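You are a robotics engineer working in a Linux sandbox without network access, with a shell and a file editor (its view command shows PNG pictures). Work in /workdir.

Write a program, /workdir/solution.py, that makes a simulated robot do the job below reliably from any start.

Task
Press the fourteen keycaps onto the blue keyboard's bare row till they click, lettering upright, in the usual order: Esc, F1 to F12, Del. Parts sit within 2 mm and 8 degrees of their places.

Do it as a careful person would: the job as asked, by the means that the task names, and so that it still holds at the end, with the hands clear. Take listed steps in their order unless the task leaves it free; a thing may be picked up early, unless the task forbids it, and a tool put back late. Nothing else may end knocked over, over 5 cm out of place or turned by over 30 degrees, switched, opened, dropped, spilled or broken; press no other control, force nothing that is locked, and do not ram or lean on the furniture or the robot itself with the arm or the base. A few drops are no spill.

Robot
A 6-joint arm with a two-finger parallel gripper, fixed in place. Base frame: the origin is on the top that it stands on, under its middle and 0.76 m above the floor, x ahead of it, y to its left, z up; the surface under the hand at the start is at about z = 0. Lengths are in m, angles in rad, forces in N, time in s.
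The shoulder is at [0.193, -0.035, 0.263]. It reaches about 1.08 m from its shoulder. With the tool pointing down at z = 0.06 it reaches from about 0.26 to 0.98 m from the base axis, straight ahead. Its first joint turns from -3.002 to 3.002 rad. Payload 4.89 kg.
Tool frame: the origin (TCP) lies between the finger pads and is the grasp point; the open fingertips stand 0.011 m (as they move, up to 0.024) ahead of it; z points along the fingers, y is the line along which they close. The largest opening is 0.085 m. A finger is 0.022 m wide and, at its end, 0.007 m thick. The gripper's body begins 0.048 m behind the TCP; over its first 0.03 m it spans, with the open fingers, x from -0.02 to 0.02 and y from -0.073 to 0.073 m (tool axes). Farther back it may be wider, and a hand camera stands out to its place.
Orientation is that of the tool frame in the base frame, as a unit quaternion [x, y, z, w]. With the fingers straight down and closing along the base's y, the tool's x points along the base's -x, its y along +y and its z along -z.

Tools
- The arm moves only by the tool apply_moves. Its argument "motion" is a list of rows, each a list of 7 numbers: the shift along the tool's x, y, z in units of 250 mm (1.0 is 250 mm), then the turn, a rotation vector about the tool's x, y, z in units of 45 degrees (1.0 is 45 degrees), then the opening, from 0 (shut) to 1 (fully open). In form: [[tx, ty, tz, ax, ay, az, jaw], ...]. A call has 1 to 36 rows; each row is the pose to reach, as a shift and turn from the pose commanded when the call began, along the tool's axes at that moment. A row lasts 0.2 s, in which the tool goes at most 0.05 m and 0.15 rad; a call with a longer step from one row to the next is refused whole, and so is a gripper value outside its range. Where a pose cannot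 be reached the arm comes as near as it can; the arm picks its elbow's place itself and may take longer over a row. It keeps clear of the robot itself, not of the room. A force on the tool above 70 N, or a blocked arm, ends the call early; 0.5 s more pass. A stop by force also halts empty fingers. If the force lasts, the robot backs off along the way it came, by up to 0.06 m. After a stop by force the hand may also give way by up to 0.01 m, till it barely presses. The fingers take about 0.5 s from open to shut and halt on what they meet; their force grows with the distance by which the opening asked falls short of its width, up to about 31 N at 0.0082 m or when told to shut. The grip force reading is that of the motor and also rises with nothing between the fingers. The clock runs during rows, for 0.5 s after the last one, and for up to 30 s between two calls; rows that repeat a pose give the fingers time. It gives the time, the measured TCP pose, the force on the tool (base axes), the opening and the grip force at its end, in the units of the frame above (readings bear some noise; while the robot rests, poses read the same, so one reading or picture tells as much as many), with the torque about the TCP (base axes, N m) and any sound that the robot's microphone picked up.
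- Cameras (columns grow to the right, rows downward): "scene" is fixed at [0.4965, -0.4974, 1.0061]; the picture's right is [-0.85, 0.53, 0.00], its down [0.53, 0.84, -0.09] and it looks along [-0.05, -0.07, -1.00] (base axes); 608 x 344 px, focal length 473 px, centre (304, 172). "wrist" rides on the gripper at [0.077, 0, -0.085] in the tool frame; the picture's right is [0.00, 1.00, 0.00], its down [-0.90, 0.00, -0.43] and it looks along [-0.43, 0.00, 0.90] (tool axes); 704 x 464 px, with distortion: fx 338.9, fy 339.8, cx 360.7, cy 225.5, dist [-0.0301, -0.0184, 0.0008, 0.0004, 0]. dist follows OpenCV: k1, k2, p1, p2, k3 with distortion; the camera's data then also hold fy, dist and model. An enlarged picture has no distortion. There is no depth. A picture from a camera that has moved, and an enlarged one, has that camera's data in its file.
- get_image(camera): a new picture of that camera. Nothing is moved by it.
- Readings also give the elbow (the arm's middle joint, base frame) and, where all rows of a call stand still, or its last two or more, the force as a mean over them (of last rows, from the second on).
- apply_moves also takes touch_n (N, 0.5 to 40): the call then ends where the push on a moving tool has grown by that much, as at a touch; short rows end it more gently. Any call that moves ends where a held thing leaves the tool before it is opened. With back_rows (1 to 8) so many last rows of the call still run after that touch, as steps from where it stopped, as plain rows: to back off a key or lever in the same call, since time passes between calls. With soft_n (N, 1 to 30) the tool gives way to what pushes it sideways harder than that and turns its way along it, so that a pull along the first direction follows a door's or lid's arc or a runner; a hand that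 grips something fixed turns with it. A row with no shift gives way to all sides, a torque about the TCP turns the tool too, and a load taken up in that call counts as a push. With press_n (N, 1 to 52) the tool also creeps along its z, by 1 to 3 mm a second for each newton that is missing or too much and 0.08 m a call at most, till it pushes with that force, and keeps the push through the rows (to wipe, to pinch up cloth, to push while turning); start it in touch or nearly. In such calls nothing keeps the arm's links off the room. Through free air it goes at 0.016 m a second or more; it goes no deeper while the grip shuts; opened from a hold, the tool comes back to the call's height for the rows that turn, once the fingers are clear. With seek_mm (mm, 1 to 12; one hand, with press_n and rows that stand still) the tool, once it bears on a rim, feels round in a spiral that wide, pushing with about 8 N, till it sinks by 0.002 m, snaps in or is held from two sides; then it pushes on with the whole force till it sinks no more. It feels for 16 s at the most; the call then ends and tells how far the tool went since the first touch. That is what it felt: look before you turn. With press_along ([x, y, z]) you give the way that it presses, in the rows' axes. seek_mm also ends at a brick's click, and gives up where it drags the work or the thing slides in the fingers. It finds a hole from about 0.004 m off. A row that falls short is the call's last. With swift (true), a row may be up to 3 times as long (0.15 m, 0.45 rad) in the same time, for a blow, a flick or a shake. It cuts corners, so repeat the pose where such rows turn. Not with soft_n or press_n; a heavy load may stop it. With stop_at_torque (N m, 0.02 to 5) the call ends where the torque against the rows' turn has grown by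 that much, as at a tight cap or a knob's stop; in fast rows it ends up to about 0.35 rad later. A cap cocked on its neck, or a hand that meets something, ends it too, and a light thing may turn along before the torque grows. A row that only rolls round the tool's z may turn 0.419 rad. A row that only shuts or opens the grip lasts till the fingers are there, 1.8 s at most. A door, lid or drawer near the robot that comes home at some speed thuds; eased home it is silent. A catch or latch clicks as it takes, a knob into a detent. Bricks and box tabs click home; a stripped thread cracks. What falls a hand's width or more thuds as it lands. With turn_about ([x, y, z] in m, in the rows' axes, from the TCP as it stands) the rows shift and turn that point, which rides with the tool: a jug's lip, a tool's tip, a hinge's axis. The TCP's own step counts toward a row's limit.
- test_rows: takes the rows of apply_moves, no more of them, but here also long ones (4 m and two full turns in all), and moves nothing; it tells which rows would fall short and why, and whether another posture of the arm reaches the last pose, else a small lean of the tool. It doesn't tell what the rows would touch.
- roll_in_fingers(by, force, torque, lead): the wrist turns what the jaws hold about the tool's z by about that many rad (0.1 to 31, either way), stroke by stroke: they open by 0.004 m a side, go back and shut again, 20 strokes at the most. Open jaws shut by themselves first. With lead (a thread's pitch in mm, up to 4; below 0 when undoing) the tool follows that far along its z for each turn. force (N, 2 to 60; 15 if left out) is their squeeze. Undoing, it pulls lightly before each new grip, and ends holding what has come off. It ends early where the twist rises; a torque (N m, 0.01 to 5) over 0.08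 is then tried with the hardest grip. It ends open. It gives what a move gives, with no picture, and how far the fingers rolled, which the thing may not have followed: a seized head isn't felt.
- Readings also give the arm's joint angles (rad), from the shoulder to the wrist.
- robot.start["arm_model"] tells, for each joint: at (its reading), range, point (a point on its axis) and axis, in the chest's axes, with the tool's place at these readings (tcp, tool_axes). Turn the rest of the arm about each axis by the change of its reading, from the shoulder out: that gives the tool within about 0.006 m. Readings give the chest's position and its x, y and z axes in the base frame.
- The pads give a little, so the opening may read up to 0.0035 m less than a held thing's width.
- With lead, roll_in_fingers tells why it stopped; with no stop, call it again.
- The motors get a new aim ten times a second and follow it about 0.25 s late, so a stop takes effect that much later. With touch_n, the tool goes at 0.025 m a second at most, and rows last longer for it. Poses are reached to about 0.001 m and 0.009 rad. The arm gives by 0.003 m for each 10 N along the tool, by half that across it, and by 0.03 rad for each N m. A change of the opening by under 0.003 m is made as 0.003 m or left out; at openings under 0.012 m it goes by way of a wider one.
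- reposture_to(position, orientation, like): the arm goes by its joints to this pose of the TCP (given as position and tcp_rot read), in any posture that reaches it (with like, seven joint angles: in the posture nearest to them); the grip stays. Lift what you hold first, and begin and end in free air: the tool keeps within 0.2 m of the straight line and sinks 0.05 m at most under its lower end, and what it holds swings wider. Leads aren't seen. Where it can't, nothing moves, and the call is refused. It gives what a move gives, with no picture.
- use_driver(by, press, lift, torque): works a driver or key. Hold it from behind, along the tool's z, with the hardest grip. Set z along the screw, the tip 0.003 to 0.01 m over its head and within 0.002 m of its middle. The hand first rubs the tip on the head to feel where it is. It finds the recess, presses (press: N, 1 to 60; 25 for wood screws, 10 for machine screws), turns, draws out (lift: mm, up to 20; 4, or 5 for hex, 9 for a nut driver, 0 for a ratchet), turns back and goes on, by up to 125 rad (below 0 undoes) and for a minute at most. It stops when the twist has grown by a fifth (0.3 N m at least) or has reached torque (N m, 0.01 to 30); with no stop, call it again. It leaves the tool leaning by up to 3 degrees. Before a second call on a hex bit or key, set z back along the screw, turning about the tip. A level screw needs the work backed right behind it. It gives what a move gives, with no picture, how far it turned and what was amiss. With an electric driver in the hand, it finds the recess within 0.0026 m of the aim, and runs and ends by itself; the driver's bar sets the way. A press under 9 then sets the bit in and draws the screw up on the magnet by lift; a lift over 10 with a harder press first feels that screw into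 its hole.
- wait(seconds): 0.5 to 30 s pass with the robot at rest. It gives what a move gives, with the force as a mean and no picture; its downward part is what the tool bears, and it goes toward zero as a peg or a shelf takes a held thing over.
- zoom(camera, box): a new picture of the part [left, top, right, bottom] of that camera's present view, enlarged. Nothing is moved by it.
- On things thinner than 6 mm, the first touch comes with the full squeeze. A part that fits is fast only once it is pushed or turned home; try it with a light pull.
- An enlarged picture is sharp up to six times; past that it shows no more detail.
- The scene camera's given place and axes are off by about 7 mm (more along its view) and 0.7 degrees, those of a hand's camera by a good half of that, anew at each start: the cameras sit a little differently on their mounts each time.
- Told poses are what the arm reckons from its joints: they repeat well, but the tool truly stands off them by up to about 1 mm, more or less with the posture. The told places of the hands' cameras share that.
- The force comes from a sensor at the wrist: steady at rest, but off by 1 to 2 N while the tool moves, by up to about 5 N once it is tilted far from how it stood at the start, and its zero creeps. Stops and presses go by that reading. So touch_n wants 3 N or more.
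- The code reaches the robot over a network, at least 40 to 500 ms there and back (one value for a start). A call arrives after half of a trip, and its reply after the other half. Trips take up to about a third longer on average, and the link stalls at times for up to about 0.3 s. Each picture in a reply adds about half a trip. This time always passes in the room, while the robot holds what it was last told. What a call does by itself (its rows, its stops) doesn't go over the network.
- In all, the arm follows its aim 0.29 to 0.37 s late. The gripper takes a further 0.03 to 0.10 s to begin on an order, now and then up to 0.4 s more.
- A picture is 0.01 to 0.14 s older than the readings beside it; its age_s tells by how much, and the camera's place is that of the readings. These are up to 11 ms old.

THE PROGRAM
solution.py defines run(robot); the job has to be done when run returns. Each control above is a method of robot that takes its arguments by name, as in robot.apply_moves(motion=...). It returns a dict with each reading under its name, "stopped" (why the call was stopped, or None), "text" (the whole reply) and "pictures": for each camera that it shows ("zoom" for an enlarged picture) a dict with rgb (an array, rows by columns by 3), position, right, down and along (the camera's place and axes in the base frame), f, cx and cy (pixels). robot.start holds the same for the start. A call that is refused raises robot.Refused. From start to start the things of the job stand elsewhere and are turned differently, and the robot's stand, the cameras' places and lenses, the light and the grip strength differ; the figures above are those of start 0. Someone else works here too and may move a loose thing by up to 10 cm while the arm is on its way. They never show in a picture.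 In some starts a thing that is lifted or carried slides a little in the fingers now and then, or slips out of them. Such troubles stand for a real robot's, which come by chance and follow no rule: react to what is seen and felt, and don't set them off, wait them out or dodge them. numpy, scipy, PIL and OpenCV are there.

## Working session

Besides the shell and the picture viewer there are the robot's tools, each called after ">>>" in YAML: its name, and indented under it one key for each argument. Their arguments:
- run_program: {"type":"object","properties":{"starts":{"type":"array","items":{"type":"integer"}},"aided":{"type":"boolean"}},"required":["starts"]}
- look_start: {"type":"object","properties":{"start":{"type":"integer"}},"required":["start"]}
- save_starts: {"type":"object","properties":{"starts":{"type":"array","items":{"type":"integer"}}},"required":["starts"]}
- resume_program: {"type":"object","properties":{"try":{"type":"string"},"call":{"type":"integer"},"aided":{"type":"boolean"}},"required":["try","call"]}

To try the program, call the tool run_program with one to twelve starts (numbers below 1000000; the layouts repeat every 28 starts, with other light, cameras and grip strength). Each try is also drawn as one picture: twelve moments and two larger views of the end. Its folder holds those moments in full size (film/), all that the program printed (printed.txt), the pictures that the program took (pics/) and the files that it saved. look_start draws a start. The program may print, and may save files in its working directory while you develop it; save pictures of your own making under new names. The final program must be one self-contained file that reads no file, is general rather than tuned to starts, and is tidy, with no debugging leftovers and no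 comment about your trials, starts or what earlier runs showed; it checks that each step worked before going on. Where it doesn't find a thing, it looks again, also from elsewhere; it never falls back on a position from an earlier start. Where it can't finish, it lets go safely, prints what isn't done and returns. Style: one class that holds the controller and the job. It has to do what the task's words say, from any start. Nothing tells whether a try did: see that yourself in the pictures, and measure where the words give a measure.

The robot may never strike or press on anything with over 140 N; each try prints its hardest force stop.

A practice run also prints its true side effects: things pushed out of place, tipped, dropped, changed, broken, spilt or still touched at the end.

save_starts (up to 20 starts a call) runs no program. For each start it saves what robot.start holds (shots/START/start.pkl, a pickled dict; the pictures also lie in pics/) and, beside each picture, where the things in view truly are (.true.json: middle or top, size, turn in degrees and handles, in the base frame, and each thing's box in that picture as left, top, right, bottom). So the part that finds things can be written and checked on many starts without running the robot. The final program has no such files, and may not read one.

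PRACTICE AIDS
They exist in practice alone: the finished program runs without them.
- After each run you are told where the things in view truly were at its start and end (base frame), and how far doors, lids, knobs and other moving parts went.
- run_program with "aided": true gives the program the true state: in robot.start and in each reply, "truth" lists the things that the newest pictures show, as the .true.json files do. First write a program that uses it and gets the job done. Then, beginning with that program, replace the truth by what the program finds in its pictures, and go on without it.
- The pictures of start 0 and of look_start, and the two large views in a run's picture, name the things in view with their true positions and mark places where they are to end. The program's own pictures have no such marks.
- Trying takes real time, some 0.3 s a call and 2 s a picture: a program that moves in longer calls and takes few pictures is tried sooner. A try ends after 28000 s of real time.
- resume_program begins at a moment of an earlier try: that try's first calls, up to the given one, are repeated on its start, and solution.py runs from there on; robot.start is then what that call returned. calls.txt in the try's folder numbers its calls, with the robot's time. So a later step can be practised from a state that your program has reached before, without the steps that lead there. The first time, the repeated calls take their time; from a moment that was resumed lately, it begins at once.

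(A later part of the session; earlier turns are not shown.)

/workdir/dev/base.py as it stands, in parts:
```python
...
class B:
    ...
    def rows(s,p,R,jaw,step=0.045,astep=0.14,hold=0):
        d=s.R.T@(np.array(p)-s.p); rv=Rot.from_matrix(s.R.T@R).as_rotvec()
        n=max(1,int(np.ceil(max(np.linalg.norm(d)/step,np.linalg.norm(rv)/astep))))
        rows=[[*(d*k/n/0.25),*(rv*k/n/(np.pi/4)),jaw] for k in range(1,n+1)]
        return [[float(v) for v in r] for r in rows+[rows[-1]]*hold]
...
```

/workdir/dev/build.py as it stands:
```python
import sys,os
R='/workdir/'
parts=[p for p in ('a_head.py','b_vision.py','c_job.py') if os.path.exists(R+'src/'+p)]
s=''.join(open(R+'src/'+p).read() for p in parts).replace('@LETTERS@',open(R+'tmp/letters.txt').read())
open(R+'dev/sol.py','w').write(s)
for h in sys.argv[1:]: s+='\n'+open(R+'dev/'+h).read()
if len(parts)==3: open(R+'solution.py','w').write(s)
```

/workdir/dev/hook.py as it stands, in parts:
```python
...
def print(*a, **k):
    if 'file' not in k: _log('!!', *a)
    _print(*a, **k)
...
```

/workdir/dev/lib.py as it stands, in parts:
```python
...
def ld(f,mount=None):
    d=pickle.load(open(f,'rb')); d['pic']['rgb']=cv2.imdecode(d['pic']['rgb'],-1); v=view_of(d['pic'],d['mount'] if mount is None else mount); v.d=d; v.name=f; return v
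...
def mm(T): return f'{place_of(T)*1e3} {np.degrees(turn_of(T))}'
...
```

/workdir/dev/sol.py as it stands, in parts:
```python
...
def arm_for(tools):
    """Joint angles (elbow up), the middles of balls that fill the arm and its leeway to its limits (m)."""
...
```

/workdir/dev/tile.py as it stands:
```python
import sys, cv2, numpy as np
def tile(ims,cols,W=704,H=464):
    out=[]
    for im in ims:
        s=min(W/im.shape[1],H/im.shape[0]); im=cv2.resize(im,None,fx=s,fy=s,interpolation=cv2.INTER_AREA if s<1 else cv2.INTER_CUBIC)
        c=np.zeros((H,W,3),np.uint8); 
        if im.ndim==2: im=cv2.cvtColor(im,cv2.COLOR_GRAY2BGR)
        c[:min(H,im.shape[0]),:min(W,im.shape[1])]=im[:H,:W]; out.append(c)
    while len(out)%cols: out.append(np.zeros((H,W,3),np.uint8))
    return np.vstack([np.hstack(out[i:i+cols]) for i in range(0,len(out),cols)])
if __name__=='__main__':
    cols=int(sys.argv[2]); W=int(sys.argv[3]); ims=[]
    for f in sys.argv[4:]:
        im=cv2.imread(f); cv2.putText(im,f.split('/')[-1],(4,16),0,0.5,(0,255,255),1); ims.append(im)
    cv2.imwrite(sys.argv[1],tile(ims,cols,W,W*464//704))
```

```bash
cd /workdir/dev; cat > t35.py <<'E'
import re,glob,numpy as np
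for d in sorted(glob.glob('/workdir/runs/02[78]_*')+glob.glob('/workdir/runs/035_*')):
    L=[l for l in open(d+'/log.txt') if l.startswith('#') and ' F [' in l]; out=[]
    F=lambda l:eval(re.search(r' F (\[.*?\])',l).group(1)); z=lambda l:float(re.search(r'\[(.*?)\]',l).group(1).split()[2])
    for i,l in enumerate(L):
        if 'snap' in l: out.append(f"{F(L[i-1])[2]:.0f}>{F(l)[2]:.0f}"+('!' if 'limit' in l else ''))
    print(d[-8:],' '.join(out))
E
python3 t35.py; grep -n -A3 -B12 'no grip on it' ../runs/035_start269/log.txt | cut -c1-170 | tail -30
```

```text
_start17 11>16 21>26 10>16 10>15 16>18 11>14 20>24 20>24 11>13 19>24 19>23 10>13 13>17 14>16
_start18 20>24 32>35 14>18 8>14 11>21 15>20 11>18 9>14 10>19 8>14 7>15 18>25 22>32 24>35
_start56 12>16 15>19 12>14 16>20 22>24 13>16 11>16 11>15 17>20 21>26 11>16 18>21 17>21 12>14
_start57 11>17 22>26 12>16 15>20 22>26 11>15 16>21 10>16 12>14 7>10 20>25 15>18 13>16 15>16
_start61 15>19 10>14 16>20 21>23 21>24 10>15 11>16 11>15 17>20 18>20 22>25 7>10 16>24 8>11
_start62 19>23 15>19 20>23 23>28 15>21 21>23 16>20 6>11 11>16 20>26 15>20 11>16 21>26 18>21
_start64 22>24 17>22 12>15 22>27 8>11 22>26 11>16 17>22 17>21 17>21 11>14 25>29 21>24 15>19
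_start65 22>26 11>14 12>14 19>22 22>26 16>20 17>19 13>15 12>16 15>20 22>25 22>26 12>15 17>21
_start66 8>10 17>20 8>11 22>27 13>16 17>22 23>24 16>22 12>17 11>16 22>24 15>20 21>26 17>20
_start70 20>23 15>18 21>24 12>14 21>24 16>20 22>26 10>15 22>25 17>20 22>26 11>16 22>27 16>21
start100 20>21 14>21 17>20 17>23 20>26 15>18 17>19 11>16 6>11 22>24 18>21 17>20 21>25 10>15
start103 18>21 14>16 19>23 25>29 25>30 20>25 21>25 18>20 10>15 18>21 11>16 21>26 19>19 17>21
start104 16>22 17>22 13>17 13>16 17>24 17>20 12>15 12>16 18>21 11>16 11>15 11>15 17>22 26>29
start105 14>19 20>22 10>14 16>19 10>13 22>24 14>19 22>24 10>15 20>25 6>9 14>20 10>13 15>18
start107 21>24 26>29 25>29 17>22 20>24 12>16 18>21 12>16 16>21 24>26 21>26 22>26 22>28 17>25
start108 8>12 18>22 10>13 20>23 18>22 16>20 16>18 11>17 17>19 12>15 11>16 12>14 10>16 12>14
start110 18>23 19>22 11>15 14>18 14>19 14>18 10>14 24>27 10>14 24>29 10>14 16>20 11>15 17>19
start111 16>20 21>24 11>15 17>22 22>24 23>25 23>26 16>22 12>15 22>27 18>20 18>21 15>21 18>22
_start88 36>40 32>33 41>43 12>19 20>25 42>50 15>20 14>22 14>22 10>14 9>13 20>24 10>12 25>35
_start96 16>19 15>19 20>24 10>14 19>23 15>19 16>19 16>19 16>20 11>16 11>15 11>15 12>16 18>21
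_start97 10>9 27>19 37>40 25>30 32>31 15>20 30>33 34>34 9>15 37>41 27>30 15>19 21>24 11>13
_start99 19>23 20>24 10>14 15>19 21>25 22>25 12>15 12>14 11>15 10>15 7>10 16>18 6>11 11>15
5_start1 12>15 16>20 15>20 17>20 7>10 11>15 16>20 22>24 21>25 15>19 20>23 15>18 23>27 10>13
start122 18>21 13>15 15>21 8>11 13>15 17>22 23>25 12>16 21>25 16>20 12>15 17>21 22>27 21>25
start211 11>15 15>19 11>15 20>22 9>13 15>19 11>15 10>14 25>30 10>16 9>15 20>24 9>14 20>23
start218 11>14 19>23 12>14 14>16 21>24 10>15 22>23 17>20 11>16 16>20 17>20 11>15 15>20 12>14
start237 8>1! 46>52 47>7! 28>27 42>40 10>17 25>29 7>14 9>13 16>22 35>38 10>15 15>22 12>21
start260 16>20 22>26 24>32 22>27 22>24 11>15 16>19 16>20 20>24 12>15 21>24 15>19 10>13 24>27
start265 0>-2 31>36 31>36 32>38 20>26 23>26 8>16 9>14 13>23 12>22 12>21 25>32 13>20 8>13
start269 21>25 21>25 16>18 16>20 19>21 17>21 21>25 17>20 19>23 8>12 10>14 22>24 17>20 16>18
start278 21>24 13>16 10>14 23>28 14>19 9>13 19>24 20>23 15>20 15>19 20>25 20>25 16>19 21>23
_start38 22>26 11>14 17>20 21>25 16>19 11>16 18>20 7>9 17>20 6>9 6>9 6>9 16>19 10>15
680-#473 t747 fit/pick/feel_down 9 [ 348.  -797.9    9.7] F [-1.1, 0.3, -0.9] w 0.0268 0.1  
681-  touch pick False True [ 0.32  0.73 -0.4 ] lean 25
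682-#474 t749 fit/pick/set_opening 3 [ 348.  -797.9    9.9] F [-1.18, 0.14, -0.55] w 0.0164 30.3  
683-#475 t751 fit/pick/rise 5 [ 347.9 -797.7   59.7] F [-1.3, 0.1, -1.3] w 0.0156 30.8  
684-#476 get_image fit/pick/picture
685-#477 zoom pick/check_hold/close_up
686-  held F12 0.978 vs plan [ 0.32 -0.86  0.21] [-0.23 -0.04 -0.04] tip 3.8 ERR [-0.7  -0.2   3.46] [-0.   -0.    0.34] tilt 2 UNFIT
687-#478 t752 fit/set_down/travel 2 [ 348.7 -797.4   59.5] F [-1.5, -0.4, -1.3] w 0.0156 31.2  
688-#479 t756 fit/set_down/feel_down 13 [ 348.5 -797.7   12.6] F [-1.1, 0.0, -0.4] w 0.0156 31.3  stopped in row 11: the force on the tool changed by as much as was asked
689-  touch set_down True True [-0.07 -0.18  6.91] lean 25
690-#480 t758 set_down/let_go/set_opening 3 [ 348.5 -797.8   12.5] F [-1.34, 0.11, -0.9] w 0.0324 0.0  
691-#481 t760 set_down/let_go/rise 5 [ 348.5 -797.5   62.5] F [-1.4, 0.0, -1.2] w 0.0324 0.0  
692:!! F12: no grip on it suits its seat
693-#482 t761 persist/get_clear/rise 2 [ 348.5 -797.6   62.5] F [-1.4, 0.1, -1.1] w 0.0324 0.0  
694-  grip F12 lean 15 open 27 direct [0.7] room 4.1 q [-1.43  1.08  1.15  2.44  1.42  2.52]
695-#483 t762 fit/pick/travel 3 [ 349.3 -798.8   60.2] F [-0.5, -0.2, -0.4] w 0.0272 0.0  
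```

>>> run_program:
  starts: [144,153,158,172,181,125]
  aided: true

```text
start 144: the program ran to its end; ended at 887 s after 480 calls; force stops 0; side effects: none; picture: runs/036_start144/film.png
truly, at the start (base frame, m): blue keyboard middle [0.347, -0.023, 0.017], turned 90.0 degrees; keycap middle [0.484, 0.024, 0.01], turned -156.0 degrees; keycap middle [0.532, 0.024, 0.01], turned 174.0 degrees; keycap middle [0.536, -0.078, 0.01], turned 7.0 degrees; keycap middle [0.607, -0.156, 0.006], turned 101.0 degrees; keycap middle [0.602, 0.164, 0.006], turned -105.0 degrees; keycap middle [0.414, 0.191, 0.006], turned 65.0 degrees; keycap middle [0.612, -0.261, 0.006], turned 57.0 degrees; keycap middle [0.248, -0.216, 0.006], turned 16.0 degrees; keycap middle [0.523, 0.07, 0.01], turned -37.0 degrees; keycap middle [0.635, 0.016, 0.006], turned 53.0 degrees; keycap middle [0.561, -0.303, 0.006], turned -37.0 degrees; keycap middle [0.62, -0.075, 0.006], turned -49.0 degrees; keycap middle [0.422, -0.215, 0.006], turned 154.0 degrees; keycap middle [0.479, -0.063, 0.01], turned -150.0 degrees; drying tray middle [0.508, 0.092, 0.004], turned 90.0 degrees
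truly, at the end (base frame, m): blue keyboard middle [0.347, -0.023, 0.017], turned 90.0 degrees; keycap middle [0.293, -0.166, 0.03], turned 89.0 degrees; keycap middle [0.293, -0.137, 0.03], turned 89.0 degrees; keycap middle [0.293, -0.118, 0.03], turned 89.0 degrees; keycap middle [0.293, -0.099, 0.03], turned 90.0 degrees; keycap middle [0.293, -0.08, 0.03], turned 90.0 degrees; keycap middle [0.293, -0.052, 0.03], turned 90.0 degrees; keycap middle [0.293, -0.033, 0.03], turned 90.0 degrees; keycap middle [0.293, -0.013, 0.03], turned 90.0 degrees; keycap middle [0.293, 0.006, 0.03], turned 90.0 degrees; keycap middle [0.293, 0.034, 0.03], turned 90.0 degrees; keycap middle [0.293, 0.053, 0.03], turned 90.0 degrees; keycap middle [0.293, 0.072, 0.03], turned 89.0 degrees; keycap middle [0.293, 0.091, 0.03], turned 90.0 degrees; keycap middle [0.293, 0.12, 0.03], turned 90.0 degrees; drying tray middle [0.508, -0.152, 0.004], turned 90.0 degrees
All fourteen caps clicked into place.
calls 480 time 886.5 cpu 19

start 153: the program ran to its end; ended at 790 s after 520 calls; force stops 0; side effects: none; picture: runs/036_start153/film.png
truly, at the start (base frame, m): blue keyboard middle [0.329, -0.073, 0.017], turned 91.0 degrees; keycap middle [0.604, 0.177, 0.006], turned 167.0 degrees; keycap middle [0.507, 0.051, 0.01], turned 127.0 degrees; keycap middle [0.533, -0.182, 0.01], turned 177.0 degrees; keycap middle [0.608, -0.014, 0.006], turned -41.0 degrees; keycap middle [0.612, 0.094, 0.006], turned 85.0 degrees; keycap middle [0.501, -0.033, 0.006], turned 166.0 degrees; keycap middle [0.615, -0.115, 0.006], turned -146.0 degrees; keycap middle [0.547, -0.078, 0.01], turned -73.0 degrees; keycap middle [0.611, -0.073, 0.006], turned 81.0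 degrees; keycap middle [0.614, -0.188, 0.006], turned 71.0 degrees; keycap middle [0.352, 0.138, 0.006], turned -75.0 degrees; keycap middle [0.473, 0.21, 0.006], turned 173.0 degrees; drying tray middle [0.507, 0.092, 0.004], turned 90.0 degrees; drying tray middle [0.507, -0.152, 0.004], turned 90.0 degrees
truly, at the end (base frame, m): blue keyboard middle [0.329, -0.073, 0.017], turned 91.0 degrees; keycap middle [0.278, -0.217, 0.03], turned 91.0 degrees; keycap middle [0.277, -0.188, 0.03], turned 92.0 degrees; keycap middle [0.277, -0.169, 0.03], turned 91.0 degrees; keycap middle [0.276, -0.15, 0.03], turned 91.0 degrees; keycap middle [0.276, -0.131, 0.03], turned 91.0 degrees; keycap middle [0.275, -0.102, 0.03], turned 91.0 degrees; keycap middle [0.274, -0.083, 0.03], turned 91.0 degrees; keycap middle [0.274, -0.064, 0.03], turned 91.0 degrees; keycap middle [0.274, -0.045, 0.03], turned 91.0 degrees; keycap middle [0.273, -0.017, 0.03], turned 89.0 degrees; keycap middle [0.272, 0.002, 0.03], turned 91.0 degrees; keycap middle [0.272, 0.021, 0.03], turned 91.0 degrees; keycap middle [0.272, 0.04, 0.03], turned 92.0 degrees; keycap middle [0.271, 0.069, 0.03], turned 91.0 degrees; drying tray middle [0.507, -0.152, 0.004], turned 90.0 degrees
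truly, parts that move: warming plate dial turns from -90 (shut) to 90 (open) degrees: -90 at the start, -90 to -90 on the way, -90 at the end
Keyboard: the arm does not get to its goal
F3: the fingers did not shut on it
F3: it does not lie where it was thought to
All fourteen caps clicked into place.
calls 520 time 789.6 cpu 22

start 158: the program ran to its end; ended at 897 s after 539 calls; force stops 0; side effects: none; picture: runs/036_start158/film.png
truly, at the start (base frame, m): blue keyboard middle [0.335, -0.021, 0.017], turned 93.0 degrees; keycap middle [0.385, 0.19, 0.006], turned 115.0 degrees; keycap middle [0.524, -0.101, 0.01], turned 162.0 degrees; keycap middle [0.615, -0.248, 0.006], turned 43.0 degrees; keycap middle [0.576, -0.028, 0.006], turned 175.0 degrees; keycap middle [0.611, -0.063, 0.006], turned 53.0 degrees; keycap middle [0.554, 0.024, 0.01], turned 131.0 degrees; keycap middle [0.516, 0.022, 0.01], turned 85.0 degrees; keycap middle [0.525, 0.096, 0.01], turned -132.0 degrees; keycap middle [0.607, 0.182, 0.006], turned 178.0 degrees; keycap middle [0.316, -0.247, 0.006], turned 94.0 degrees; keycap middle [0.501, -0.314, 0.006], turned 167.0 degrees; keycap middle [0.603, 0.061, 0.006], turned 3.0 degrees; keycap middle [0.612, 0.125, 0.006], turned 30.0 degrees; keycap middle [0.606, -0.14, 0.006], turned -63.0 degrees; cleaning swab middle [0.365, 0.488, 0.024], turned 93.0 degrees
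truly, at the end (base frame, m): blue keyboard middle [0.335, -0.021, 0.017], turned 93.0 degrees; keycap middle [0.289, -0.167, 0.03], turned 93.0 degrees; keycap middle [0.287, -0.138, 0.03], turned 93.0 degrees; keycap middle [0.286, -0.119, 0.03], turned 94.0 degrees; keycap middle [0.285, -0.1, 0.03], turned 93.0 degrees; keycap middle [0.284, -0.081, 0.03], turned 93.0 degrees; keycap middle [0.282, -0.052, 0.03], turned 93.0 degrees; keycap middle [0.281, -0.033, 0.03], turned 93.0 degrees; keycap middle [0.28, -0.014, 0.03], turned 93.0 degrees; keycap middle [0.279, 0.005, 0.03], turned 93.0 degrees; keycap middle [0.277, 0.033, 0.03], turned 94.0 degrees; keycap middle [0.276, 0.052, 0.03], turned 94.0 degrees; keycap middle [0.275, 0.071, 0.03], turned 93.0 degrees; keycap middle [0.273, 0.09, 0.03], turned 94.0 degrees; keycap middle [0.272, 0.119, 0.03], turned 94.0 degrees; drying tray middle [0.508, 0.092, 0.004], turned 90.0 degrees
truly, parts that move: warming plate dial turns from -90 (shut) to 90 (open) degrees: -90 at the start, -90 to -90 on the way, -90 at the end
F8: it does not lie where it was thought to
All fourteen caps clicked into place.
calls 539 time 896.7 cpu 27

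start 172: the program ran to its end; ended at 715 s after 479 calls; force stops 0; side effects: none; picture: runs/036_start172/film.png
truly, at the start (base frame, m): blue keyboard middle [0.347, -0.023, 0.017], turned 90.0 degrees; keycap middle [0.484, 0.024, 0.01], turned -156.0 degrees; keycap middle [0.532, 0.024, 0.01], turned 174.0 degrees; keycap middle [0.536, -0.078, 0.01], turned 7.0 degrees; keycap middle [0.607, -0.156, 0.006], turned 101.0 degrees; keycap middle [0.602, 0.164, 0.006], turned -105.0 degrees; keycap middle [0.414, 0.191, 0.006], turned 65.0 degrees; keycap middle [0.612, -0.261, 0.006], turned 57.0 degrees; keycap middle [0.248, -0.216, 0.006], turned 16.0 degrees; keycap middle [0.523, 0.07, 0.01], turned -37.0 degrees; keycap middle [0.635, 0.016, 0.006], turned 53.0 degrees; keycap middle [0.561, -0.303, 0.006], turned -37.0 degrees; keycap middle [0.62, -0.075, 0.006], turned -49.0 degrees; keycap middle [0.422, -0.215, 0.006], turned 154.0 degrees; keycap middle [0.479, -0.063, 0.01], turned -150.0 degrees; drying tray middle [0.508, -0.152, 0.004], turned 90.0 degrees
truly, at the end (base frame, m): blue keyboard middle [0.347, -0.023, 0.017], turned 90.0 degrees; keycap middle [0.293, -0.166, 0.03], turned 90.0 degrees; keycap middle [0.293, -0.137, 0.03], turned 93.0 degrees; keycap middle [0.293, -0.118, 0.03], turned 90.0 degrees; keycap middle [0.293, -0.099, 0.03], turned 90.0 degrees; keycap middle [0.293, -0.08, 0.03], turned 89.0 degrees; keycap middle [0.293, -0.052, 0.03], turned 90.0 degrees; keycap middle [0.293, -0.033, 0.03], turned 90.0 degrees; keycap middle [0.293, -0.013, 0.03], turned 90.0 degrees; keycap middle [0.293, 0.006, 0.03], turned 90.0 degrees; keycap middle [0.293, 0.034, 0.03], turned 90.0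 degrees; keycap middle [0.293, 0.053, 0.03], turned 91.0 degrees; keycap middle [0.293, 0.072, 0.03], turned 90.0 degrees; keycap middle [0.293, 0.091, 0.03], turned 90.0 degrees; keycap middle [0.293, 0.12, 0.03], turned 92.0 degrees; drying tray middle [0.508, -0.152, 0.004], turned 90.0 degrees
All fourteen caps clicked into place.
calls 479 time 715.0 cpu 17

start 181: the program ran to its end; ended at 794 s after 493 calls; force stops 1, the hardest at 94 N; side effects: none; picture: runs/036_start181/film.png
truly, at the start (base frame, m): blue keyboard middle [0.329, -0.072, 0.017], turned 91.0 degrees; keycap middle [0.605, 0.177, 0.006], turned 167.0 degrees; keycap middle [0.508, 0.051, 0.01], turned 127.0 degrees; keycap middle [0.534, -0.182, 0.01], turned 177.0 degrees; keycap middle [0.609, -0.014, 0.006], turned -41.0 degrees; keycap middle [0.612, 0.094, 0.006], turned 85.0 degrees; keycap middle [0.502, -0.033, 0.006], turned 166.0 degrees; keycap middle [0.616, -0.115, 0.006], turned -146.0 degrees; keycap middle [0.319, -0.303, 0.006], turned -113.0 degrees; keycap middle [0.548, -0.078, 0.01], turned -73.0 degrees; keycap middle [0.612, -0.073, 0.006], turned 81.0 degrees; keycap middle [0.614, -0.188, 0.006], turned 71.0 degrees; keycap middle [0.352, 0.138, 0.006], turned -75.0 degrees; keycap middle [0.361, -0.276, 0.006], turned -19.0 degrees; keycap middle [0.474, 0.21, 0.006], turned 173.0 degrees; drying tray middle [0.508, 0.092, 0.004], turned 90.0 degrees
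truly, at the end (base frame, m): blue keyboard middle [0.329, -0.072, 0.017], turned 91.0 degrees; keycap middle [0.278, -0.216, 0.03], turned 90.0 degrees; keycap middle [0.278, -0.188, 0.03], turned 91.0 degrees; keycap middle [0.277, -0.169, 0.03], turned 91.0 degrees; keycap middle [0.277, -0.15, 0.03], turned 91.0 degrees; keycap middle [0.276, -0.131, 0.03], turned 91.0 degrees; keycap middle [0.275, -0.102, 0.03], turned 91.0 degrees; keycap middle [0.275, -0.083, 0.03], turned 91.0 degrees; keycap middle [0.275, -0.064, 0.03], turned 91.0 degrees; keycap middle [0.274, -0.045, 0.03], turned 91.0 degrees; keycap middle [0.273, -0.016, 0.03], turned 91.0 degrees; keycap middle [0.273, 0.003, 0.03], turned 91.0 degrees; keycap middle [0.273, 0.022, 0.03], turned 92.0 degrees; keycap middle [0.272, 0.041, 0.03], turned 92.0 degrees; keycap middle [0.271, 0.069, 0.03], turned 92.0 degrees; drying tray middle [0.508, -0.152, 0.004], turned 90.0 degrees
All fourteen caps clicked into place.
calls 493 time 794.0 cpu 19

start 125: the program ran to its end; ended at 735 s after 445 calls; force stops 1, the hardest at 70 N; side effects: none; picture: runs/036_start125/film.png
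truly, at the start (base frame, m): blue keyboard middle [0.329, -0.072, 0.017], turned 91.0 degrees; keycap middle [0.605, 0.177, 0.006], turned 167.0 degrees; keycap middle [0.508, 0.051, 0.01], turned 127.0 degrees; keycap middle [0.534, -0.182, 0.01], turned 177.0 degrees; keycap middle [0.609, -0.014, 0.006], turned -41.0 degrees; keycap middle [0.612, 0.094, 0.006], turned 85.0 degrees; keycap middle [0.502, -0.033, 0.006], turned 166.0 degrees; keycap middle [0.616, -0.115, 0.006], turned -146.0 degrees; keycap middle [0.319, -0.303, 0.006], turned -113.0 degrees; keycap middle [0.548, -0.078, 0.01], turned -73.0 degrees; keycap middle [0.612, -0.073, 0.006], turned 81.0 degrees; keycap middle [0.614, -0.188, 0.006], turned 71.0 degrees; keycap middle [0.352, 0.138, 0.006], turned -75.0 degrees; keycap middle [0.361, -0.276, 0.006], turned -19.0 degrees; keycap middle [0.474, 0.21, 0.006], turned 173.0 degrees; drying tray middle [0.508, -0.152, 0.004], turned 90.0 degrees
truly, at the end (base frame, m): blue keyboard middle [0.329, -0.072, 0.017], turned 91.0 degrees; keycap middle [0.278, -0.217, 0.03], turned 91.0 degrees; keycap middle [0.278, -0.188, 0.03], turned 91.0 degrees; keycap middle [0.277, -0.169, 0.03], turned 92.0 degrees; keycap middle [0.277, -0.15, 0.03], turned 91.0 degrees; keycap middle [0.276, -0.131, 0.03], turned 91.0 degrees; keycap middle [0.276, -0.102, 0.03], turned 91.0 degrees; keycap middle [0.275, -0.083, 0.03], turned 91.0 degrees; keycap middle [0.275, -0.064, 0.03], turned 91.0 degrees; keycap middle [0.274, -0.045, 0.03], turned 91.0 degrees; keycap middle [0.273, -0.017, 0.03], turned 91.0 degrees; keycap middle [0.273, 0.002, 0.03], turned 91.0 degrees; keycap middle [0.273, 0.021, 0.03], turned 92.0 degrees; keycap middle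 [0.272, 0.04, 0.03], turned 92.0 degrees; keycap middle [0.271, 0.069, 0.03], turned 92.0 degrees; drying tray middle [0.508, -0.152, 0.004], turned 90.0 degrees
All fourteen caps clicked into place.
calls 445 time 735.1 cpu 16
```

```bash
cd /workdir/dev; sed -i "s#glob.glob('/workdir/runs/02\[78\]_\*')+glob.glob('/workdir/runs/035_\*')#glob.glob('/workdir/runs/'+__import__('sys').argv[1]+'_*')#" t35.py; python3 t35.py 036; cd ../runs; for s in 181 125; do grep -B14 'passed its limit' 036_start$s/log.txt | cut -c1-150; echo; done; grep -B6 'does not get to' 036_start153/log.txt | cut -c1-150
```

```text
start125 3>1! 15>19 14>22 32>35 16>27 32>43 14>24 9>14 19>27 11>13 32>35 17>26 17>24 12>19
start144 27>30 32>34 31>34 29>31 8>14 22>25 18>28 10>15 18>30 13>22 32>32 14>21 14>21 9>13
start153 7>12 14>18 24>29 9>12 32>35 15>19 34>37 20>26 23>34 11>13 30>32 15>22 14>22 16>20
start158 26>28 22>22 28>36 12>19 10>12 13>21 8>14 12>19 8>13 7>14 10>20 8>12 12>21 41>46
start172 33>34 31>33 27>30 15>26 26>29 7>12 17>25 18>24 9>10 9>12 37>38 24>30 13>19 8>13
start181 4>1! 37>43 30>37 48>52 8>11 30>38 29>36 33>36 8>12 19>23 22>26 8>13 37>38 21>24
#71 t109 fit/set_on_switch/feel_down 10 [ 278.2 -218.    54.4] F [-0.4, 0.1, 0.7] w 0.0164 32.7  stopped in row 10: the force on the tool changed by a
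  touch set_on_switch True False [-0.25 -0.73  3.  ] lean 10
#72 t110 set_on_switch/let_go/set_opening 3 [ 278.  -217.1   54.7] F [-0.4, 0.21, 0.06] w 0.0244 0.1  
#73 t112 set_on_switch/let_go/rise 4 [ 277.7 -216.4   84.2] F [-0.1, 0.4, -0.5] w 0.0244 0.0  
#74 get_image fit/look_again/picture
#75 zoom look_again/read/close_up
  read [ 277.99 -217.99   30.65] Esc 0.997 [ 278.37 -217.83   25.03] [-0.    0.   89.24] ERR [ 0.37 -1.83  0.03] [-0.    0.   -0.76] tilt 0
  sits Esc True 0.997 [-0.59 -0.1   0.19] [-0.    0.   -1.15]
#76 t114 press/come_over/travel 3 [ 278.3 -216.6   81.3] F [-0.3, 0.2, 0.1] w 0.0244 0.1  
#77 t116 press/come_over/set_opening 3 [ 278.3 -216.6   81.3] F [-0.12, 0.04, 0.15] w 0.0 23.3  
#78 t119 press/push/feel_down 9 [ 278.8 -217.4   61.1] F [-0.1, 0.1, 0.6] w 0.0 22.3  stopped in row 9: the force on the tool changed by as much as wa
  touch push True False [ 0.54 -0.16  2.25] lean 0
#79 t120 fit/press/push 2 [ 278.8 -217.4   61. ] F [-0.2, 0.9, 2.8] w 0.0 22.8  
#80 t121 fit/press/push 2 [ 278.6 -217.2   60.8] F [0.3, -1.1, 3.9] w 0.0 23.1  
#81 t122 fit/press/push 2 [ 278.7 -216.8   61. ] F [-1.2, 1.0, 1.4] w 0.0 24.2 snap stopped in row 2: the force on the tool passed its limit at 94 N (

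  seat Esc [0.45 1.71 0.  ] [ 0.  0. -0.]
#61 t95 fit/set_on_switch/feel_down 10 [ 277.9 -218.3   53.6] F [0.2, -0.5, 0.5] w 0.0168 34.4  stopped in row 10: the force on the tool changed by as
  touch set_on_switch True False [ 0.05 -0.42  3.58] lean 11
#62 t96 set_on_switch/let_go/set_opening 3 [ 277.9 -218.3   53.6] F [0.07, -0.36, 0.24] w 0.0238 0.2  
#63 t98 set_on_switch/let_go/rise 4 [ 277.7 -217.6   83.3] F [0.3, -1.3, -0.7] w 0.0238 0.1  
#64 get_image fit/look_again/picture
#65 zoom look_again/read/close_up
  read [ 278.37 -216.87   30.17] Esc 0.997 [ 278.04 -216.78   24.36] [-0.    0.   92.51] ERR [ 0.04  0.22 -0.64] [-0.    0.    0.51] tilt 0
  sits Esc True 0.997 [-0.31  0.19  0.57] [-0.    0.    0.37]
#66 t101 press/come_over/travel 4 [ 278.  -215.9   80.3] F [0.1, -0.3, 0.3] w 0.0238 0.0  
#67 t102 press/come_over/set_opening 3 [ 278.  -215.9   80.3] F [0.08, -0.4, 0.12] w 0.0 27.7  
#68 t105 press/push/feel_down 9 [ 278.1 -216.7   60.8] F [0.2, -0.4, 0.3] w 0.0 24.8  stopped in row 8: the force on the tool changed by as much as wa
  touch push True False [-0.12 -0.24  3.01] lean 0
#69 t106 fit/press/push 2 [ 278.2 -216.8   60.8] F [-0.5, 0.0, 3.1] w 0.0 24.7  
#70 t108 fit/press/push 2 [ 278.2 -216.2   59.9] F [-0.5, -1.6, 0.9] w 0.0 28.5 snap stopped in row 2: the force on the tool passed its limit at 70 N 

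#5 get_image find_row/look_at/picture
  row [14] mount [ 0.03 -0.    0.03] [ 0.01 -0.4   0.07] level 2.5 ERR [-1.8   3.13  2.51] [0.   0.   0.15]
#6 t12 persist/calibrate/travel 20 [285.7 -90.4 156.4] F [-0.3, -0.3, 0.8] w 0.0269 0.1  
#7 t16 persist/calibrate/travel 18 [ 226.5 -123.8  132.4] F [-1.0, 1.7, -0.5] w 0.0269 0.0  
#8 t17 persist/calibrate/travel 3 [ 226.5 -123.8  132.4] F [-0.9, 1.6, -0.2] w 0.0269 0.1  
#9 t18 persist/calibrate/travel 3 [ 226.5 -123.8  132.4] F [-1.1, 1.7, -0.4] w 0.0269 0.0  
!! Keyboard: the arm does not get to its goal
```

```bash
cd /workdir/dev; sed -n 74,83p ../runs/036_start181/calls.txt | cut -c1-420; cat > t36.py <<'E'
from lib import *
for d,c in (('036_start181',75),('036_start125',65),('035_start237',76),('036_start153',None)):
    if c is None: continue
    v=ld(glob.glob(f'/workdir/runs/{d}/v{c:04d}_*')[0]); T=v.d['tool']; print(d,mm(T),arm_for(T)[0],arm_for(T)[2])
E
python3 t36.py; cat > probe.py <<'E'
def run(robot):
    r = robot.wait(seconds=0.5)
    def show(t, r): print(t, np.round(np.array(r['position'])*1e3,1), np.round(np.degrees(Rotation.from_quat(r['tcp_rot']).as_rotvec()),2), r['joint angles'], round(r['time'],2), r['force'], r['stopped'])
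    show('start', r)
    for i in range(14):
        r = robot.apply_moves(motion=[[0.0004*(-1)**i, 0.0012*(-1)**(i//2), 0.0032, 0, 0, 0, 0]]*2); show(i, r)
    print(r['text'])
E
python3 build.py probe.py
```

```text
74 112.3 s get_image
75 112.5 s zoom
76 114.1 s apply_moves
77 115.8 s apply_moves
78 118.7 s apply_moves
79 119.9 s apply_moves
80 121.1 s apply_moves
81 122.5 s apply_moves
82 123.9 s apply_moves
83 127.4 s apply_moves
036_start181 [ 277.7 -216.4   84.2] [-119.59 -124.27  -10.38] [-1.27  0.07  2.59  2.49  1.53  0.26] 0.0741130520052144
036_start125 [ 277.7 -217.6   83.3] [-118.94 -124.3   -11.58] [-1.28  0.08  2.58  2.48  1.52  0.24] 0.07710473659418043
035_start237 [ 277.7 -217.3   84.8] [-119.15 -123.98  -11.22] [-1.28  0.07  2.58  2.47  1.52  0.25] 0.07766289558489725
```

>>> resume_program:
  try: "036_start181"
  call: 77

```text
start 181: the program ran to its end; ended at 134 s after 15 calls; force stops 0; side effects: none; picture: runs/037_start181/film.png
truly, at the start (base frame, m): blue keyboard middle [0.329, -0.072, 0.017], turned 91.0 degrees; keycap middle [0.605, 0.177, 0.006], turned 167.0 degrees; keycap middle [0.508, 0.051, 0.01], turned 127.0 degrees; keycap middle [0.534, -0.182, 0.01], turned 177.0 degrees; keycap middle [0.609, -0.014, 0.006], turned -41.0 degrees; keycap middle [0.612, 0.094, 0.006], turned 85.0 degrees; keycap middle [0.502, -0.033, 0.006], turned 166.0 degrees; keycap middle [0.616, -0.115, 0.006], turned -146.0 degrees; keycap middle [0.319, -0.303, 0.006], turned -113.0 degrees; keycap middle [0.548, -0.078, 0.01], turned -73.0 degrees; keycap middle [0.612, -0.073, 0.006], turned 81.0 degrees; keycap middle [0.614, -0.188, 0.006], turned 71.0 degrees; keycap middle [0.352, 0.138, 0.006], turned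 -75.0 degrees; keycap middle [0.361, -0.276, 0.006], turned -19.0 degrees; keycap middle [0.474, 0.21, 0.006], turned 173.0 degrees; drying tray middle [0.508, 0.092, 0.004], turned 90.0 degrees
truly, at the end (base frame, m): blue keyboard middle [0.329, -0.072, 0.017], turned 91.0 degrees; keycap middle [0.278, -0.216, 0.031], turned 90.0 degrees; keycap middle [0.508, 0.051, 0.01], turned 127.0 degrees; keycap middle [0.534, -0.182, 0.01], turned 177.0 degrees; keycap middle [0.609, -0.014, 0.006], turned -41.0 degrees; keycap middle [0.612, 0.094, 0.006], turned 85.0 degrees; keycap middle [0.502, -0.033, 0.006], turned 166.0 degrees; keycap middle [0.616, -0.115, 0.006], turned -146.0 degrees; keycap middle [0.319, -0.303, 0.006], turned -113.0 degrees; keycap middle [0.548, -0.078, 0.01], turned -73.0 degrees; keycap middle [0.612, -0.073, 0.006], turned 81.0 degrees; keycap middle [0.614, -0.188, 0.006], turned 71.0 degrees; keycap middle [0.352, 0.138, 0.006], turned -75.0 degrees; keycap middle [0.361, -0.276, 0.006], turned -19.0 degrees; keycap middle [0.474, 0.21, 0.006], turned 173.0 degrees; drying tray middle [0.508, -0.152, 0.004], turned 90.0 degrees
start [ 278.4 -216.6   81.1] [126.84 127.56   0.72] [-1.239, 0.07, 0.0, 2.688, 2.756, 1.562, 0.326] 116.9 [-0.2, -0.1, -0.1] None
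0 [ 278.3 -216.4   80.2] [126.84 127.56   0.72] [-1.239, 0.075, 0.0, 2.69, 2.761, 1.562, 0.326] 118.1 [0.1, -0.3, -0.3] None
1 [ 278.8 -217.2   79.4] [126.84 127.56   0.72] [-1.239, 0.08, 0.0, 2.688, 2.766, 1.562, 0.328] 119.3 [-0.3, 0.2, 0.6] None
2 [ 278.8 -217.2   79.4] [126.84 127.56   0.72] [-1.239, 0.08, 0.0, 2.688, 2.766, 1.562, 0.328] 120.5 [-0.4, 0.2, 0.5] None
3 [ 278.7 -217.2   78.3] [126.84 127.56   0.72] [-1.239, 0.086, 0.0, 2.69, 2.772, 1.562, 0.328] 121.7 [0.0, 0.1, 0.8] None
4 [ 278.9 -217.1   77.2] [126.84 127.56   0.72] [-1.239, 0.091, 0.0, 2.69, 2.779, 1.562, 0.328] 122.9 [-0.5, 0.6, 0.5] None
5 [ 278.8 -217.    76.2] [126.84 127.56   0.72] [-1.239, 0.096, 0.0, 2.691, 2.784, 1.562, 0.328] 124.2 [-0.1, 0.2, 0.5] None
6 [ 278.7 -217.    75.2] [126.84 127.56   0.72] [-1.239, 0.101, 0.0, 2.691, 2.791, 1.562, 0.328] 125.4 [-0.2, 0.4, 0.4] None
7 [ 278.7 -217.    75.2] [126.84 127.56   0.72] [-1.239, 0.101, 0.0, 2.691, 2.791, 1.562, 0.328] 126.6 [0.0, 0.3, 0.5] None
8 [ 278.6 -216.9   74.4] [126.84 127.56   0.72] [-1.239, 0.106, 0.0, 2.693, 2.796, 1.562, 0.328] 127.8 [0.0, 0.5, 0.4] None
9 [ 278.8 -216.7   73. ] [126.84 127.56   0.72] [-1.239, 0.112, 0.0, 2.693, 2.803, 1.562, 0.328] 129.0 [0.6, 0.5, -0.4] None
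10 [ 278.8 -216.9   72.1] [126.84 127.56   0.72] [-1.239, 0.117, 0.0, 2.693, 2.808, 1.562, 0.328] 130.2 [0.1, 0.2, 0.1] None
11 [ 278.8 -216.9   72.1] [126.84 127.56   0.72] [-1.239, 0.117, 0.0, 2.693, 2.808, 1.562, 0.328] 131.4 [-0.2, 0.5, 0.2] None
12 [ 278.7 -216.9   71.1] [126.84 127.56   0.72] [-1.239, 0.122, 0.0, 2.695, 2.815, 1.562, 0.328] 132.6 [0.4, 0.1, 0.1] None
13 [ 278.7 -217.    70. ] [126.84 127.56   0.72] [-1.239, 0.127, 0.0, 2.695, 2.82, 1.562, 0.328] 133.8 [0.6, 0.3, 0.2] None
time: 133.8
position: [0.2787, -0.217, 0.07]
tcp_rot: [0.705, 0.709, 0.004, 0.001]
force: [0.6, 0.3, 0.2]
ft_torque: [-0.04, 0.09, 0.03]
grip_width: 0.0
grip_force: 23.7
joint angles: [-1.239, 0.127, 0.0, 2.695, 2.82, 1.562, 0.328]
elbow: [0.0839, -0.049, 0.685]
joints allow a turn about the tool's z of: [2.618, -3.316]
chest position: [0.0001, -0.0001, 0.263]
chest axes: [[1.0, 0.0, 0.0], [0.0, 1.0, 0.0], [0.0, 0.0, 1.0]]
```

```bash
cd /workdir/dev; cat > probe.py <<'E'
def run(robot):
    r = robot.wait(seconds=0.5)
    def show(t, r): print(t, np.round(np.array(r['position'])*1e3,1), np.round(np.degrees(Rotation.from_quat(r['tcp_rot']).as_rotvec()),2), r['joint angles'], round(r['time'],2), r['force'], r['ft_torque'], r.get('heard'), r['stopped'])
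    show('start', r)
    for i in range(16):
        r = robot.apply_moves(motion=[[0, 0, 0.0032, 0, 0, 0, 0]]*2); show(i, r)
        if r['stopped']: break
E
python3 build.py probe.py
```

```text
(no output)
```

>>> resume_program:
  try: "036_start181"
  call: 78

```text
start 181: the program ran to its end; ended at 139 s after 17 calls; force stops 0; side effects: kb esc is still touched; picture: runs/038_start181/film.png
truly, at the start (base frame, m): blue keyboard middle [0.329, -0.072, 0.017], turned 91.0 degrees; keycap middle [0.605, 0.177, 0.006], turned 167.0 degrees; keycap middle [0.508, 0.051, 0.01], turned 127.0 degrees; keycap middle [0.534, -0.182, 0.01], turned 177.0 degrees; keycap middle [0.609, -0.014, 0.006], turned -41.0 degrees; keycap middle [0.612, 0.094, 0.006], turned 85.0 degrees; keycap middle [0.502, -0.033, 0.006], turned 166.0 degrees; keycap middle [0.616, -0.115, 0.006], turned -146.0 degrees; keycap middle [0.319, -0.303, 0.006], turned -113.0 degrees; keycap middle [0.548, -0.078, 0.01], turned -73.0 degrees; keycap middle [0.612, -0.073, 0.006], turned 81.0 degrees; keycap middle [0.614, -0.188, 0.006], turned 71.0 degrees; keycap middle [0.352, 0.138, 0.006], turned -75.0 degrees; keycap middle [0.361, -0.276, 0.006], turned -19.0 degrees; keycap middle [0.474, 0.21, 0.006], turned 173.0 degrees; drying tray middle [0.508, 0.092, 0.004], turned 90.0 degrees
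truly, at the end (base frame, m): blue keyboard middle [0.329, -0.072, 0.017], turned 91.0 degrees; keycap middle [0.278, -0.217, 0.03], turned 90.0 degrees; keycap middle [0.508, 0.051, 0.01], turned 127.0 degrees; keycap middle [0.534, -0.182, 0.01], turned 177.0 degrees; keycap middle [0.609, -0.014, 0.006], turned -41.0 degrees; keycap middle [0.612, 0.094, 0.006], turned 85.0 degrees; keycap middle [0.502, -0.033, 0.006], turned 166.0 degrees; keycap middle [0.616, -0.115, 0.006], turned -146.0 degrees; keycap middle [0.319, -0.303, 0.006], turned -113.0 degrees; keycap middle [0.548, -0.078, 0.01], turned -73.0 degrees; keycap middle [0.612, -0.073, 0.006], turned 81.0 degrees; keycap middle [0.614, -0.188, 0.006], turned 71.0 degrees; keycap middle [0.352, 0.138, 0.006], turned -75.0 degrees; keycap middle [0.361, -0.276, 0.006], turned -19.0 degrees; keycap middle [0.474, 0.21, 0.006], turned 173.0 degrees; drying tray middle [0.508, -0.152, 0.004], turned 90.0 degrees
0.0, 2.698, 2.875, 1.571, 0.335] 119.8 [0.0, 0.2, 0.2] [-0.02, -0.01, 0.0] None None
0 [ 278.9 -217.6   60.8] [126.92 127.64   0.  ] [-1.23, 0.178, 0.0, 2.698, 2.876, 1.571, 0.335] 121.0 [-0.2, 0.5, 3.0] [-0.02, -0.04, 0.0] None None
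1 [ 278.7 -217.4   60.6] [126.84 127.56  -0.18] [-1.232, 0.178, 0.0, 2.7, 2.88, 1.571, 0.335] 122.3 [0.2, 0.1, 6.1] [-0.11, -0.05, 0.0] None None
2 [ 278.8 -217.7   60.6] [126.92 127.64   0.  ] [-1.232, 0.18, 0.0, 2.698, 2.878, 1.571, 0.335] 123.5 [-0.4, 0.8, 6.6] [-0.04, -0.04, 0.0] None None
3 [ 278.7 -217.6   60.5] [126.84 127.56  -0.18] [-1.232, 0.18, 0.0, 2.7, 2.882, 1.571, 0.333] 124.7 [0.3, 0.2, 9.2] [-0.04, -0.02, 0.0] None None
4 [ 278.7 -217.7   59.9] [126.92 127.64   0.  ] [-1.232, 0.185, 0.0, 2.698, 2.883, 1.571, 0.333] 125.9 [0.7, -0.5, 8.6] [-0.1, 0.02, 0.01] snap None
5 [ 278.6 -217.6   59.9] [-126.84 -127.56   -0.18] [-1.232, 0.185, 0.0, 2.698, 2.882, 1.571, 0.333] 127.2 [1.5, -1.7, 2.9] [0.02, 0.09, 0.01] None None
6 [ 278.6 -217.5   59.8] [126.84 127.56  -0.18] [-1.232, 0.185, 0.0, 2.7, 2.887, 1.571, 0.333] 128.4 [0.4, 0.3, 12.8] [-0.03, -0.02, 0.03] None None
7 [ 278.6 -217.6   59.8] [-126.84 -127.56   -0.18] [-1.232, 0.185, 0.0, 2.698, 2.883, 1.571, 0.333] 129.6 [-1.1, 2.8, 17.3] [0.05, 0.0, 0.03] None None
8 [ 278.6 -217.6   59.7] [-126.84 -127.56   -0.18] [-1.232, 0.185, 0.0, 2.698, 2.883, 1.571, 0.333] 130.8 [-1.4, 3.7, 21.1] [0.06, 0.01, 0.02] None None
9 [ 278.6 -217.6   59.7] [-126.84 -127.56   -0.18] [-1.232, 0.185, 0.0, 2.698, 2.883, 1.571, 0.333] 132.0 [-1.4, 3.6, 21.0] [0.07, 0.0, 0.03] None None
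10 [ 278.6 -217.6   59.7] [-126.84 -127.56   -0.18] [-1.232, 0.187, 0.0, 2.698, 2.883, 1.571, 0.333] 133.2 [-1.5, 4.3, 24.0] [0.07, 0.03, 0.02] None None
11 [ 278.6 -217.6   59.6] [-126.84 -127.56   -0.18] [-1.232, 0.187, 0.0, 2.698, 2.883, 1.571, 0.333] 134.4 [-2.0, 4.8, 27.5] [0.1, 0.01, 0.03] None None
12 [ 278.6 -217.6   59.6] [-126.84 -127.56   -0.18] [-1.232, 0.187, 0.0, 2.698, 2.883, 1.571, 0.333] 135.6 [-2.0, 5.4, 31.0] [0.12, 0.04, 0.03] None None
13 [ 278.6 -217.7   59.6] [-126.84 -127.56   -0.18] [-1.232, 0.187, 0.0, 2.698, 2.883, 1.571, 0.333] 136.8 [-2.1, 5.8, 34.0] [0.16, 0.05, 0.03] None None
14 [ 278.6 -217.7   59.6] [-126.84 -127.56   -0.18] [-1.232, 0.187, 0.0, 2.698, 2.883, 1.571, 0.333] 138.1 [-2.2, 5.7, 34.2] [0.18, 0.04, 0.03] None None
15 [ 278.6 -217.6   59.5] [126.84 127.56   0.  ] [-1.232, 0.187, 0.0, 2.7, 2.889, 1.571, 0.333] 139.2 [-1.1, 4.3, 36.8] [0.12, 0.02, 0.03] None None
```

```bash
cd /workdir/dev; cat > probe.py <<'E'
def run(robot):
    r = robot.wait(seconds=0.5)
    def show(t, r): print(t, np.round(np.array(r['position'])*1e3,1), r['force'], r.get('heard'), (r['stopped'] or '')[:70])
    for per in (0.5, 0.5, 1.0, 3, 3, 3):
        print('per row', per); done = 0
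        for s in (1, 2, 3, 3):
            n = int(np.ceil(s / per)); rows = [[0, 0, s * (k + 1) / n / 250, 0, 0, 0, 0] for k in range(n)]
            r = robot.apply_moves(motion=rows + rows[-1:]); show(s, r); done += s
            if r['stopped']: done = 0.7; break
        robot.apply_moves(motion=[[0, 0, -(done + 0.3) / 250, 0, 0, 0, 0]] * 3)
E
python3 build.py probe.py
```

```text
(no output)
```

>>> resume_program:
  try: "036_start181"
  call: 78

```text
start 181: the program ran to its end; ended at 164 s after 31 calls; force stops 0; side effects: none; picture: runs/039_start181/film.png
truly, at the start (base frame, m): blue keyboard middle [0.329, -0.072, 0.017], turned 91.0 degrees; keycap middle [0.605, 0.177, 0.006], turned 167.0 degrees; keycap middle [0.508, 0.051, 0.01], turned 127.0 degrees; keycap middle [0.534, -0.182, 0.01], turned 177.0 degrees; keycap middle [0.609, -0.014, 0.006], turned -41.0 degrees; keycap middle [0.612, 0.094, 0.006], turned 85.0 degrees; keycap middle [0.502, -0.033, 0.006], turned 166.0 degrees; keycap middle [0.616, -0.115, 0.006], turned -146.0 degrees; keycap middle [0.319, -0.303, 0.006], turned -113.0 degrees; keycap middle [0.548, -0.078, 0.01], turned -73.0 degrees; keycap middle [0.612, -0.073, 0.006], turned 81.0 degrees; keycap middle [0.614, -0.188, 0.006], turned 71.0 degrees; keycap middle [0.352, 0.138, 0.006], turned -75.0 degrees; keycap middle [0.361, -0.276, 0.006], turned -19.0 degrees; keycap middle [0.474, 0.21, 0.006], turned 173.0 degrees; drying tray middle [0.508, 0.092, 0.004], turned 90.0 degrees
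truly, at the end (base frame, m): blue keyboard middle [0.329, -0.072, 0.017], turned 91.0 degrees; keycap middle [0.278, -0.217, 0.03], turned 90.0 degrees; keycap middle [0.508, 0.051, 0.01], turned 127.0 degrees; keycap middle [0.534, -0.182, 0.01], turned 177.0 degrees; keycap middle [0.609, -0.014, 0.006], turned -41.0 degrees; keycap middle [0.612, 0.094, 0.006], turned 85.0 degrees; keycap middle [0.502, -0.033, 0.006], turned 166.0 degrees; keycap middle [0.616, -0.115, 0.006], turned -146.0 degrees; keycap middle [0.319, -0.303, 0.006], turned -113.0 degrees; keycap middle [0.548, -0.078, 0.01], turned -73.0 degrees; keycap middle [0.612, -0.073, 0.006], turned 81.0 degrees; keycap middle [0.614, -0.188, 0.006], turned 71.0 degrees; keycap middle [0.352, 0.138, 0.006], turned -75.0 degrees; keycap middle [0.361, -0.276, 0.006], turned -19.0 degrees; keycap middle [0.474, 0.21, 0.006], turned 173.0 degrees; drying tray middle [0.508, -0.152, 0.004], turned 90.0 degrees
per row 0.5
1 [ 278.9 -217.6   60.8] [-0.1, 0.6, 2.6] None 
2 [ 278.9 -217.8   60.5] [-0.5, 1.8, 10.0] None 
3 [ 278.7 -217.6   59.7] [-1.4, 3.0, 17.6] snap 
3 [ 278.8 -217.6   59.6] [-1.8, 4.0, 24.4] None 
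per row 0.5
1 [ 278.8 -216.8   59.9] [0.5, -0.4, 0.2] None 
2 [ 278.8 -216.9   59.8] [0.3, -1.1, 4.3] None 
3 [ 278.9 -216.9   59.6] [-0.3, 1.8, 13.8] None 
3 [ 278.9 -217.    59.5] [-1.3, 3.5, 23.6] None 
per row 1.0
1 [ 278.8 -217.1   60.4] [0.2, 0.2, 0.2] None 
2 [ 278.7 -217.2   59.7] [-0.2, 0.5, 4.9] None 
3 [ 278.7 -217.2   59.5] [-0.9, 2.6, 14.1] None 
3 [ 278.7 -217.2   59.4] [-1.5, 4.5, 23.8] None 
per row 3
1 [ 278.7 -217.1   60.7] [0.3, -0.7, -0.3] None 
2 [ 278.8 -216.9   59.9] [0.5, -0.7, 1.6] None 
3 [ 278.8 -217.    59.7] [-0.4, 2.6, 12.7] None 
3 [ 278.8 -217.    59.6] [-1.1, 4.2, 23.0] None 
per row 3
1 [ 278.7 -217.2   60.8] [-0.1, 0.4, -0.5] None 
2 [ 278.8 -217.2   59.7] [0.2, 1.6, 2.5] None 
3 [ 278.8 -217.2   59.5] [-0.3, 2.2, 13.3] None 
3 [ 278.8 -217.2   59.4] [-0.6, 4.1, 20.8] None 
per row 3
1 [ 278.7 -217.3   61.6] [0.1, 0.0, -0.5] None 
2 [ 278.7 -217.1   59.8] [0.2, 0.1, 0.9] None 
3 [ 278.7 -217.1   59.6] [-0.4, 1.6, 9.6] None 
3 [ 278.7 -217.2   59.4] [-1.3, 3.5, 19.7] None
```

```bash
cd /workdir/dev; sed -i 's/for per in (0.5, 0.5, 1.0, 3, 3, 3)/for per in (3,)/' probe.py; python3 build.py probe.py
```

```text
(no output)
```

>>> resume_program:
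  try: "036_start181"
  call: 78

```text
start 181: the program ran to its end; ended at 125 s after 5 calls; force stops 1, the hardest at 92 N; side effects: none; picture: runs/040_start181/film.png
truly, at the start (base frame, m): blue keyboard middle [0.329, -0.072, 0.017], turned 91.0 degrees; keycap middle [0.605, 0.177, 0.006], turned 167.0 degrees; keycap middle [0.508, 0.051, 0.01], turned 127.0 degrees; keycap middle [0.534, -0.182, 0.01], turned 177.0 degrees; keycap middle [0.609, -0.014, 0.006], turned -41.0 degrees; keycap middle [0.612, 0.094, 0.006], turned 85.0 degrees; keycap middle [0.502, -0.033, 0.006], turned 166.0 degrees; keycap middle [0.616, -0.115, 0.006], turned -146.0 degrees; keycap middle [0.319, -0.303, 0.006], turned -113.0 degrees; keycap middle [0.548, -0.078, 0.01], turned -73.0 degrees; keycap middle [0.612, -0.073, 0.006], turned 81.0 degrees; keycap middle [0.614, -0.188, 0.006], turned 71.0 degrees; keycap middle [0.352, 0.138, 0.006], turned -75.0 degrees; keycap middle [0.361, -0.276, 0.006], turned -19.0 degrees; keycap middle [0.474, 0.21, 0.006], turned 173.0 degrees; drying tray middle [0.508, 0.092, 0.004], turned 90.0 degrees
truly, at the end (base frame, m): blue keyboard middle [0.329, -0.072, 0.017], turned 91.0 degrees; keycap middle [0.278, -0.217, 0.03], turned 90.0 degrees; keycap middle [0.508, 0.051, 0.01], turned 127.0 degrees; keycap middle [0.534, -0.182, 0.01], turned 177.0 degrees; keycap middle [0.609, -0.014, 0.006], turned -41.0 degrees; keycap middle [0.612, 0.094, 0.006], turned 85.0 degrees; keycap middle [0.502, -0.033, 0.006], turned 166.0 degrees; keycap middle [0.616, -0.115, 0.006], turned -146.0 degrees; keycap middle [0.319, -0.303, 0.006], turned -113.0 degrees; keycap middle [0.548, -0.078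, 0.01], turned -73.0 degrees; keycap middle [0.612, -0.073, 0.006], turned 81.0 degrees; keycap middle [0.614, -0.188, 0.006], turned 71.0 degrees; keycap middle [0.352, 0.138, 0.006], turned -75.0 degrees; keycap middle [0.361, -0.276, 0.006], turned -19.0 degrees; keycap middle [0.474, 0.21, 0.006], turned 173.0 degrees; drying tray middle [0.508, -0.152, 0.004], turned 90.0 degrees
per row 3
1 [ 278.9 -217.6   60.8] [-0.2, 0.5, 3.0] None 
2 [ 278.8 -217.5   60.4] [-0.4, 1.9, 12.0] None 
3 [ 279.1 -217.6   60.6] [0.6, -0.1, 2.2] snap stopped in row 2: the force on the tool passed its limit at 92 N (the
```

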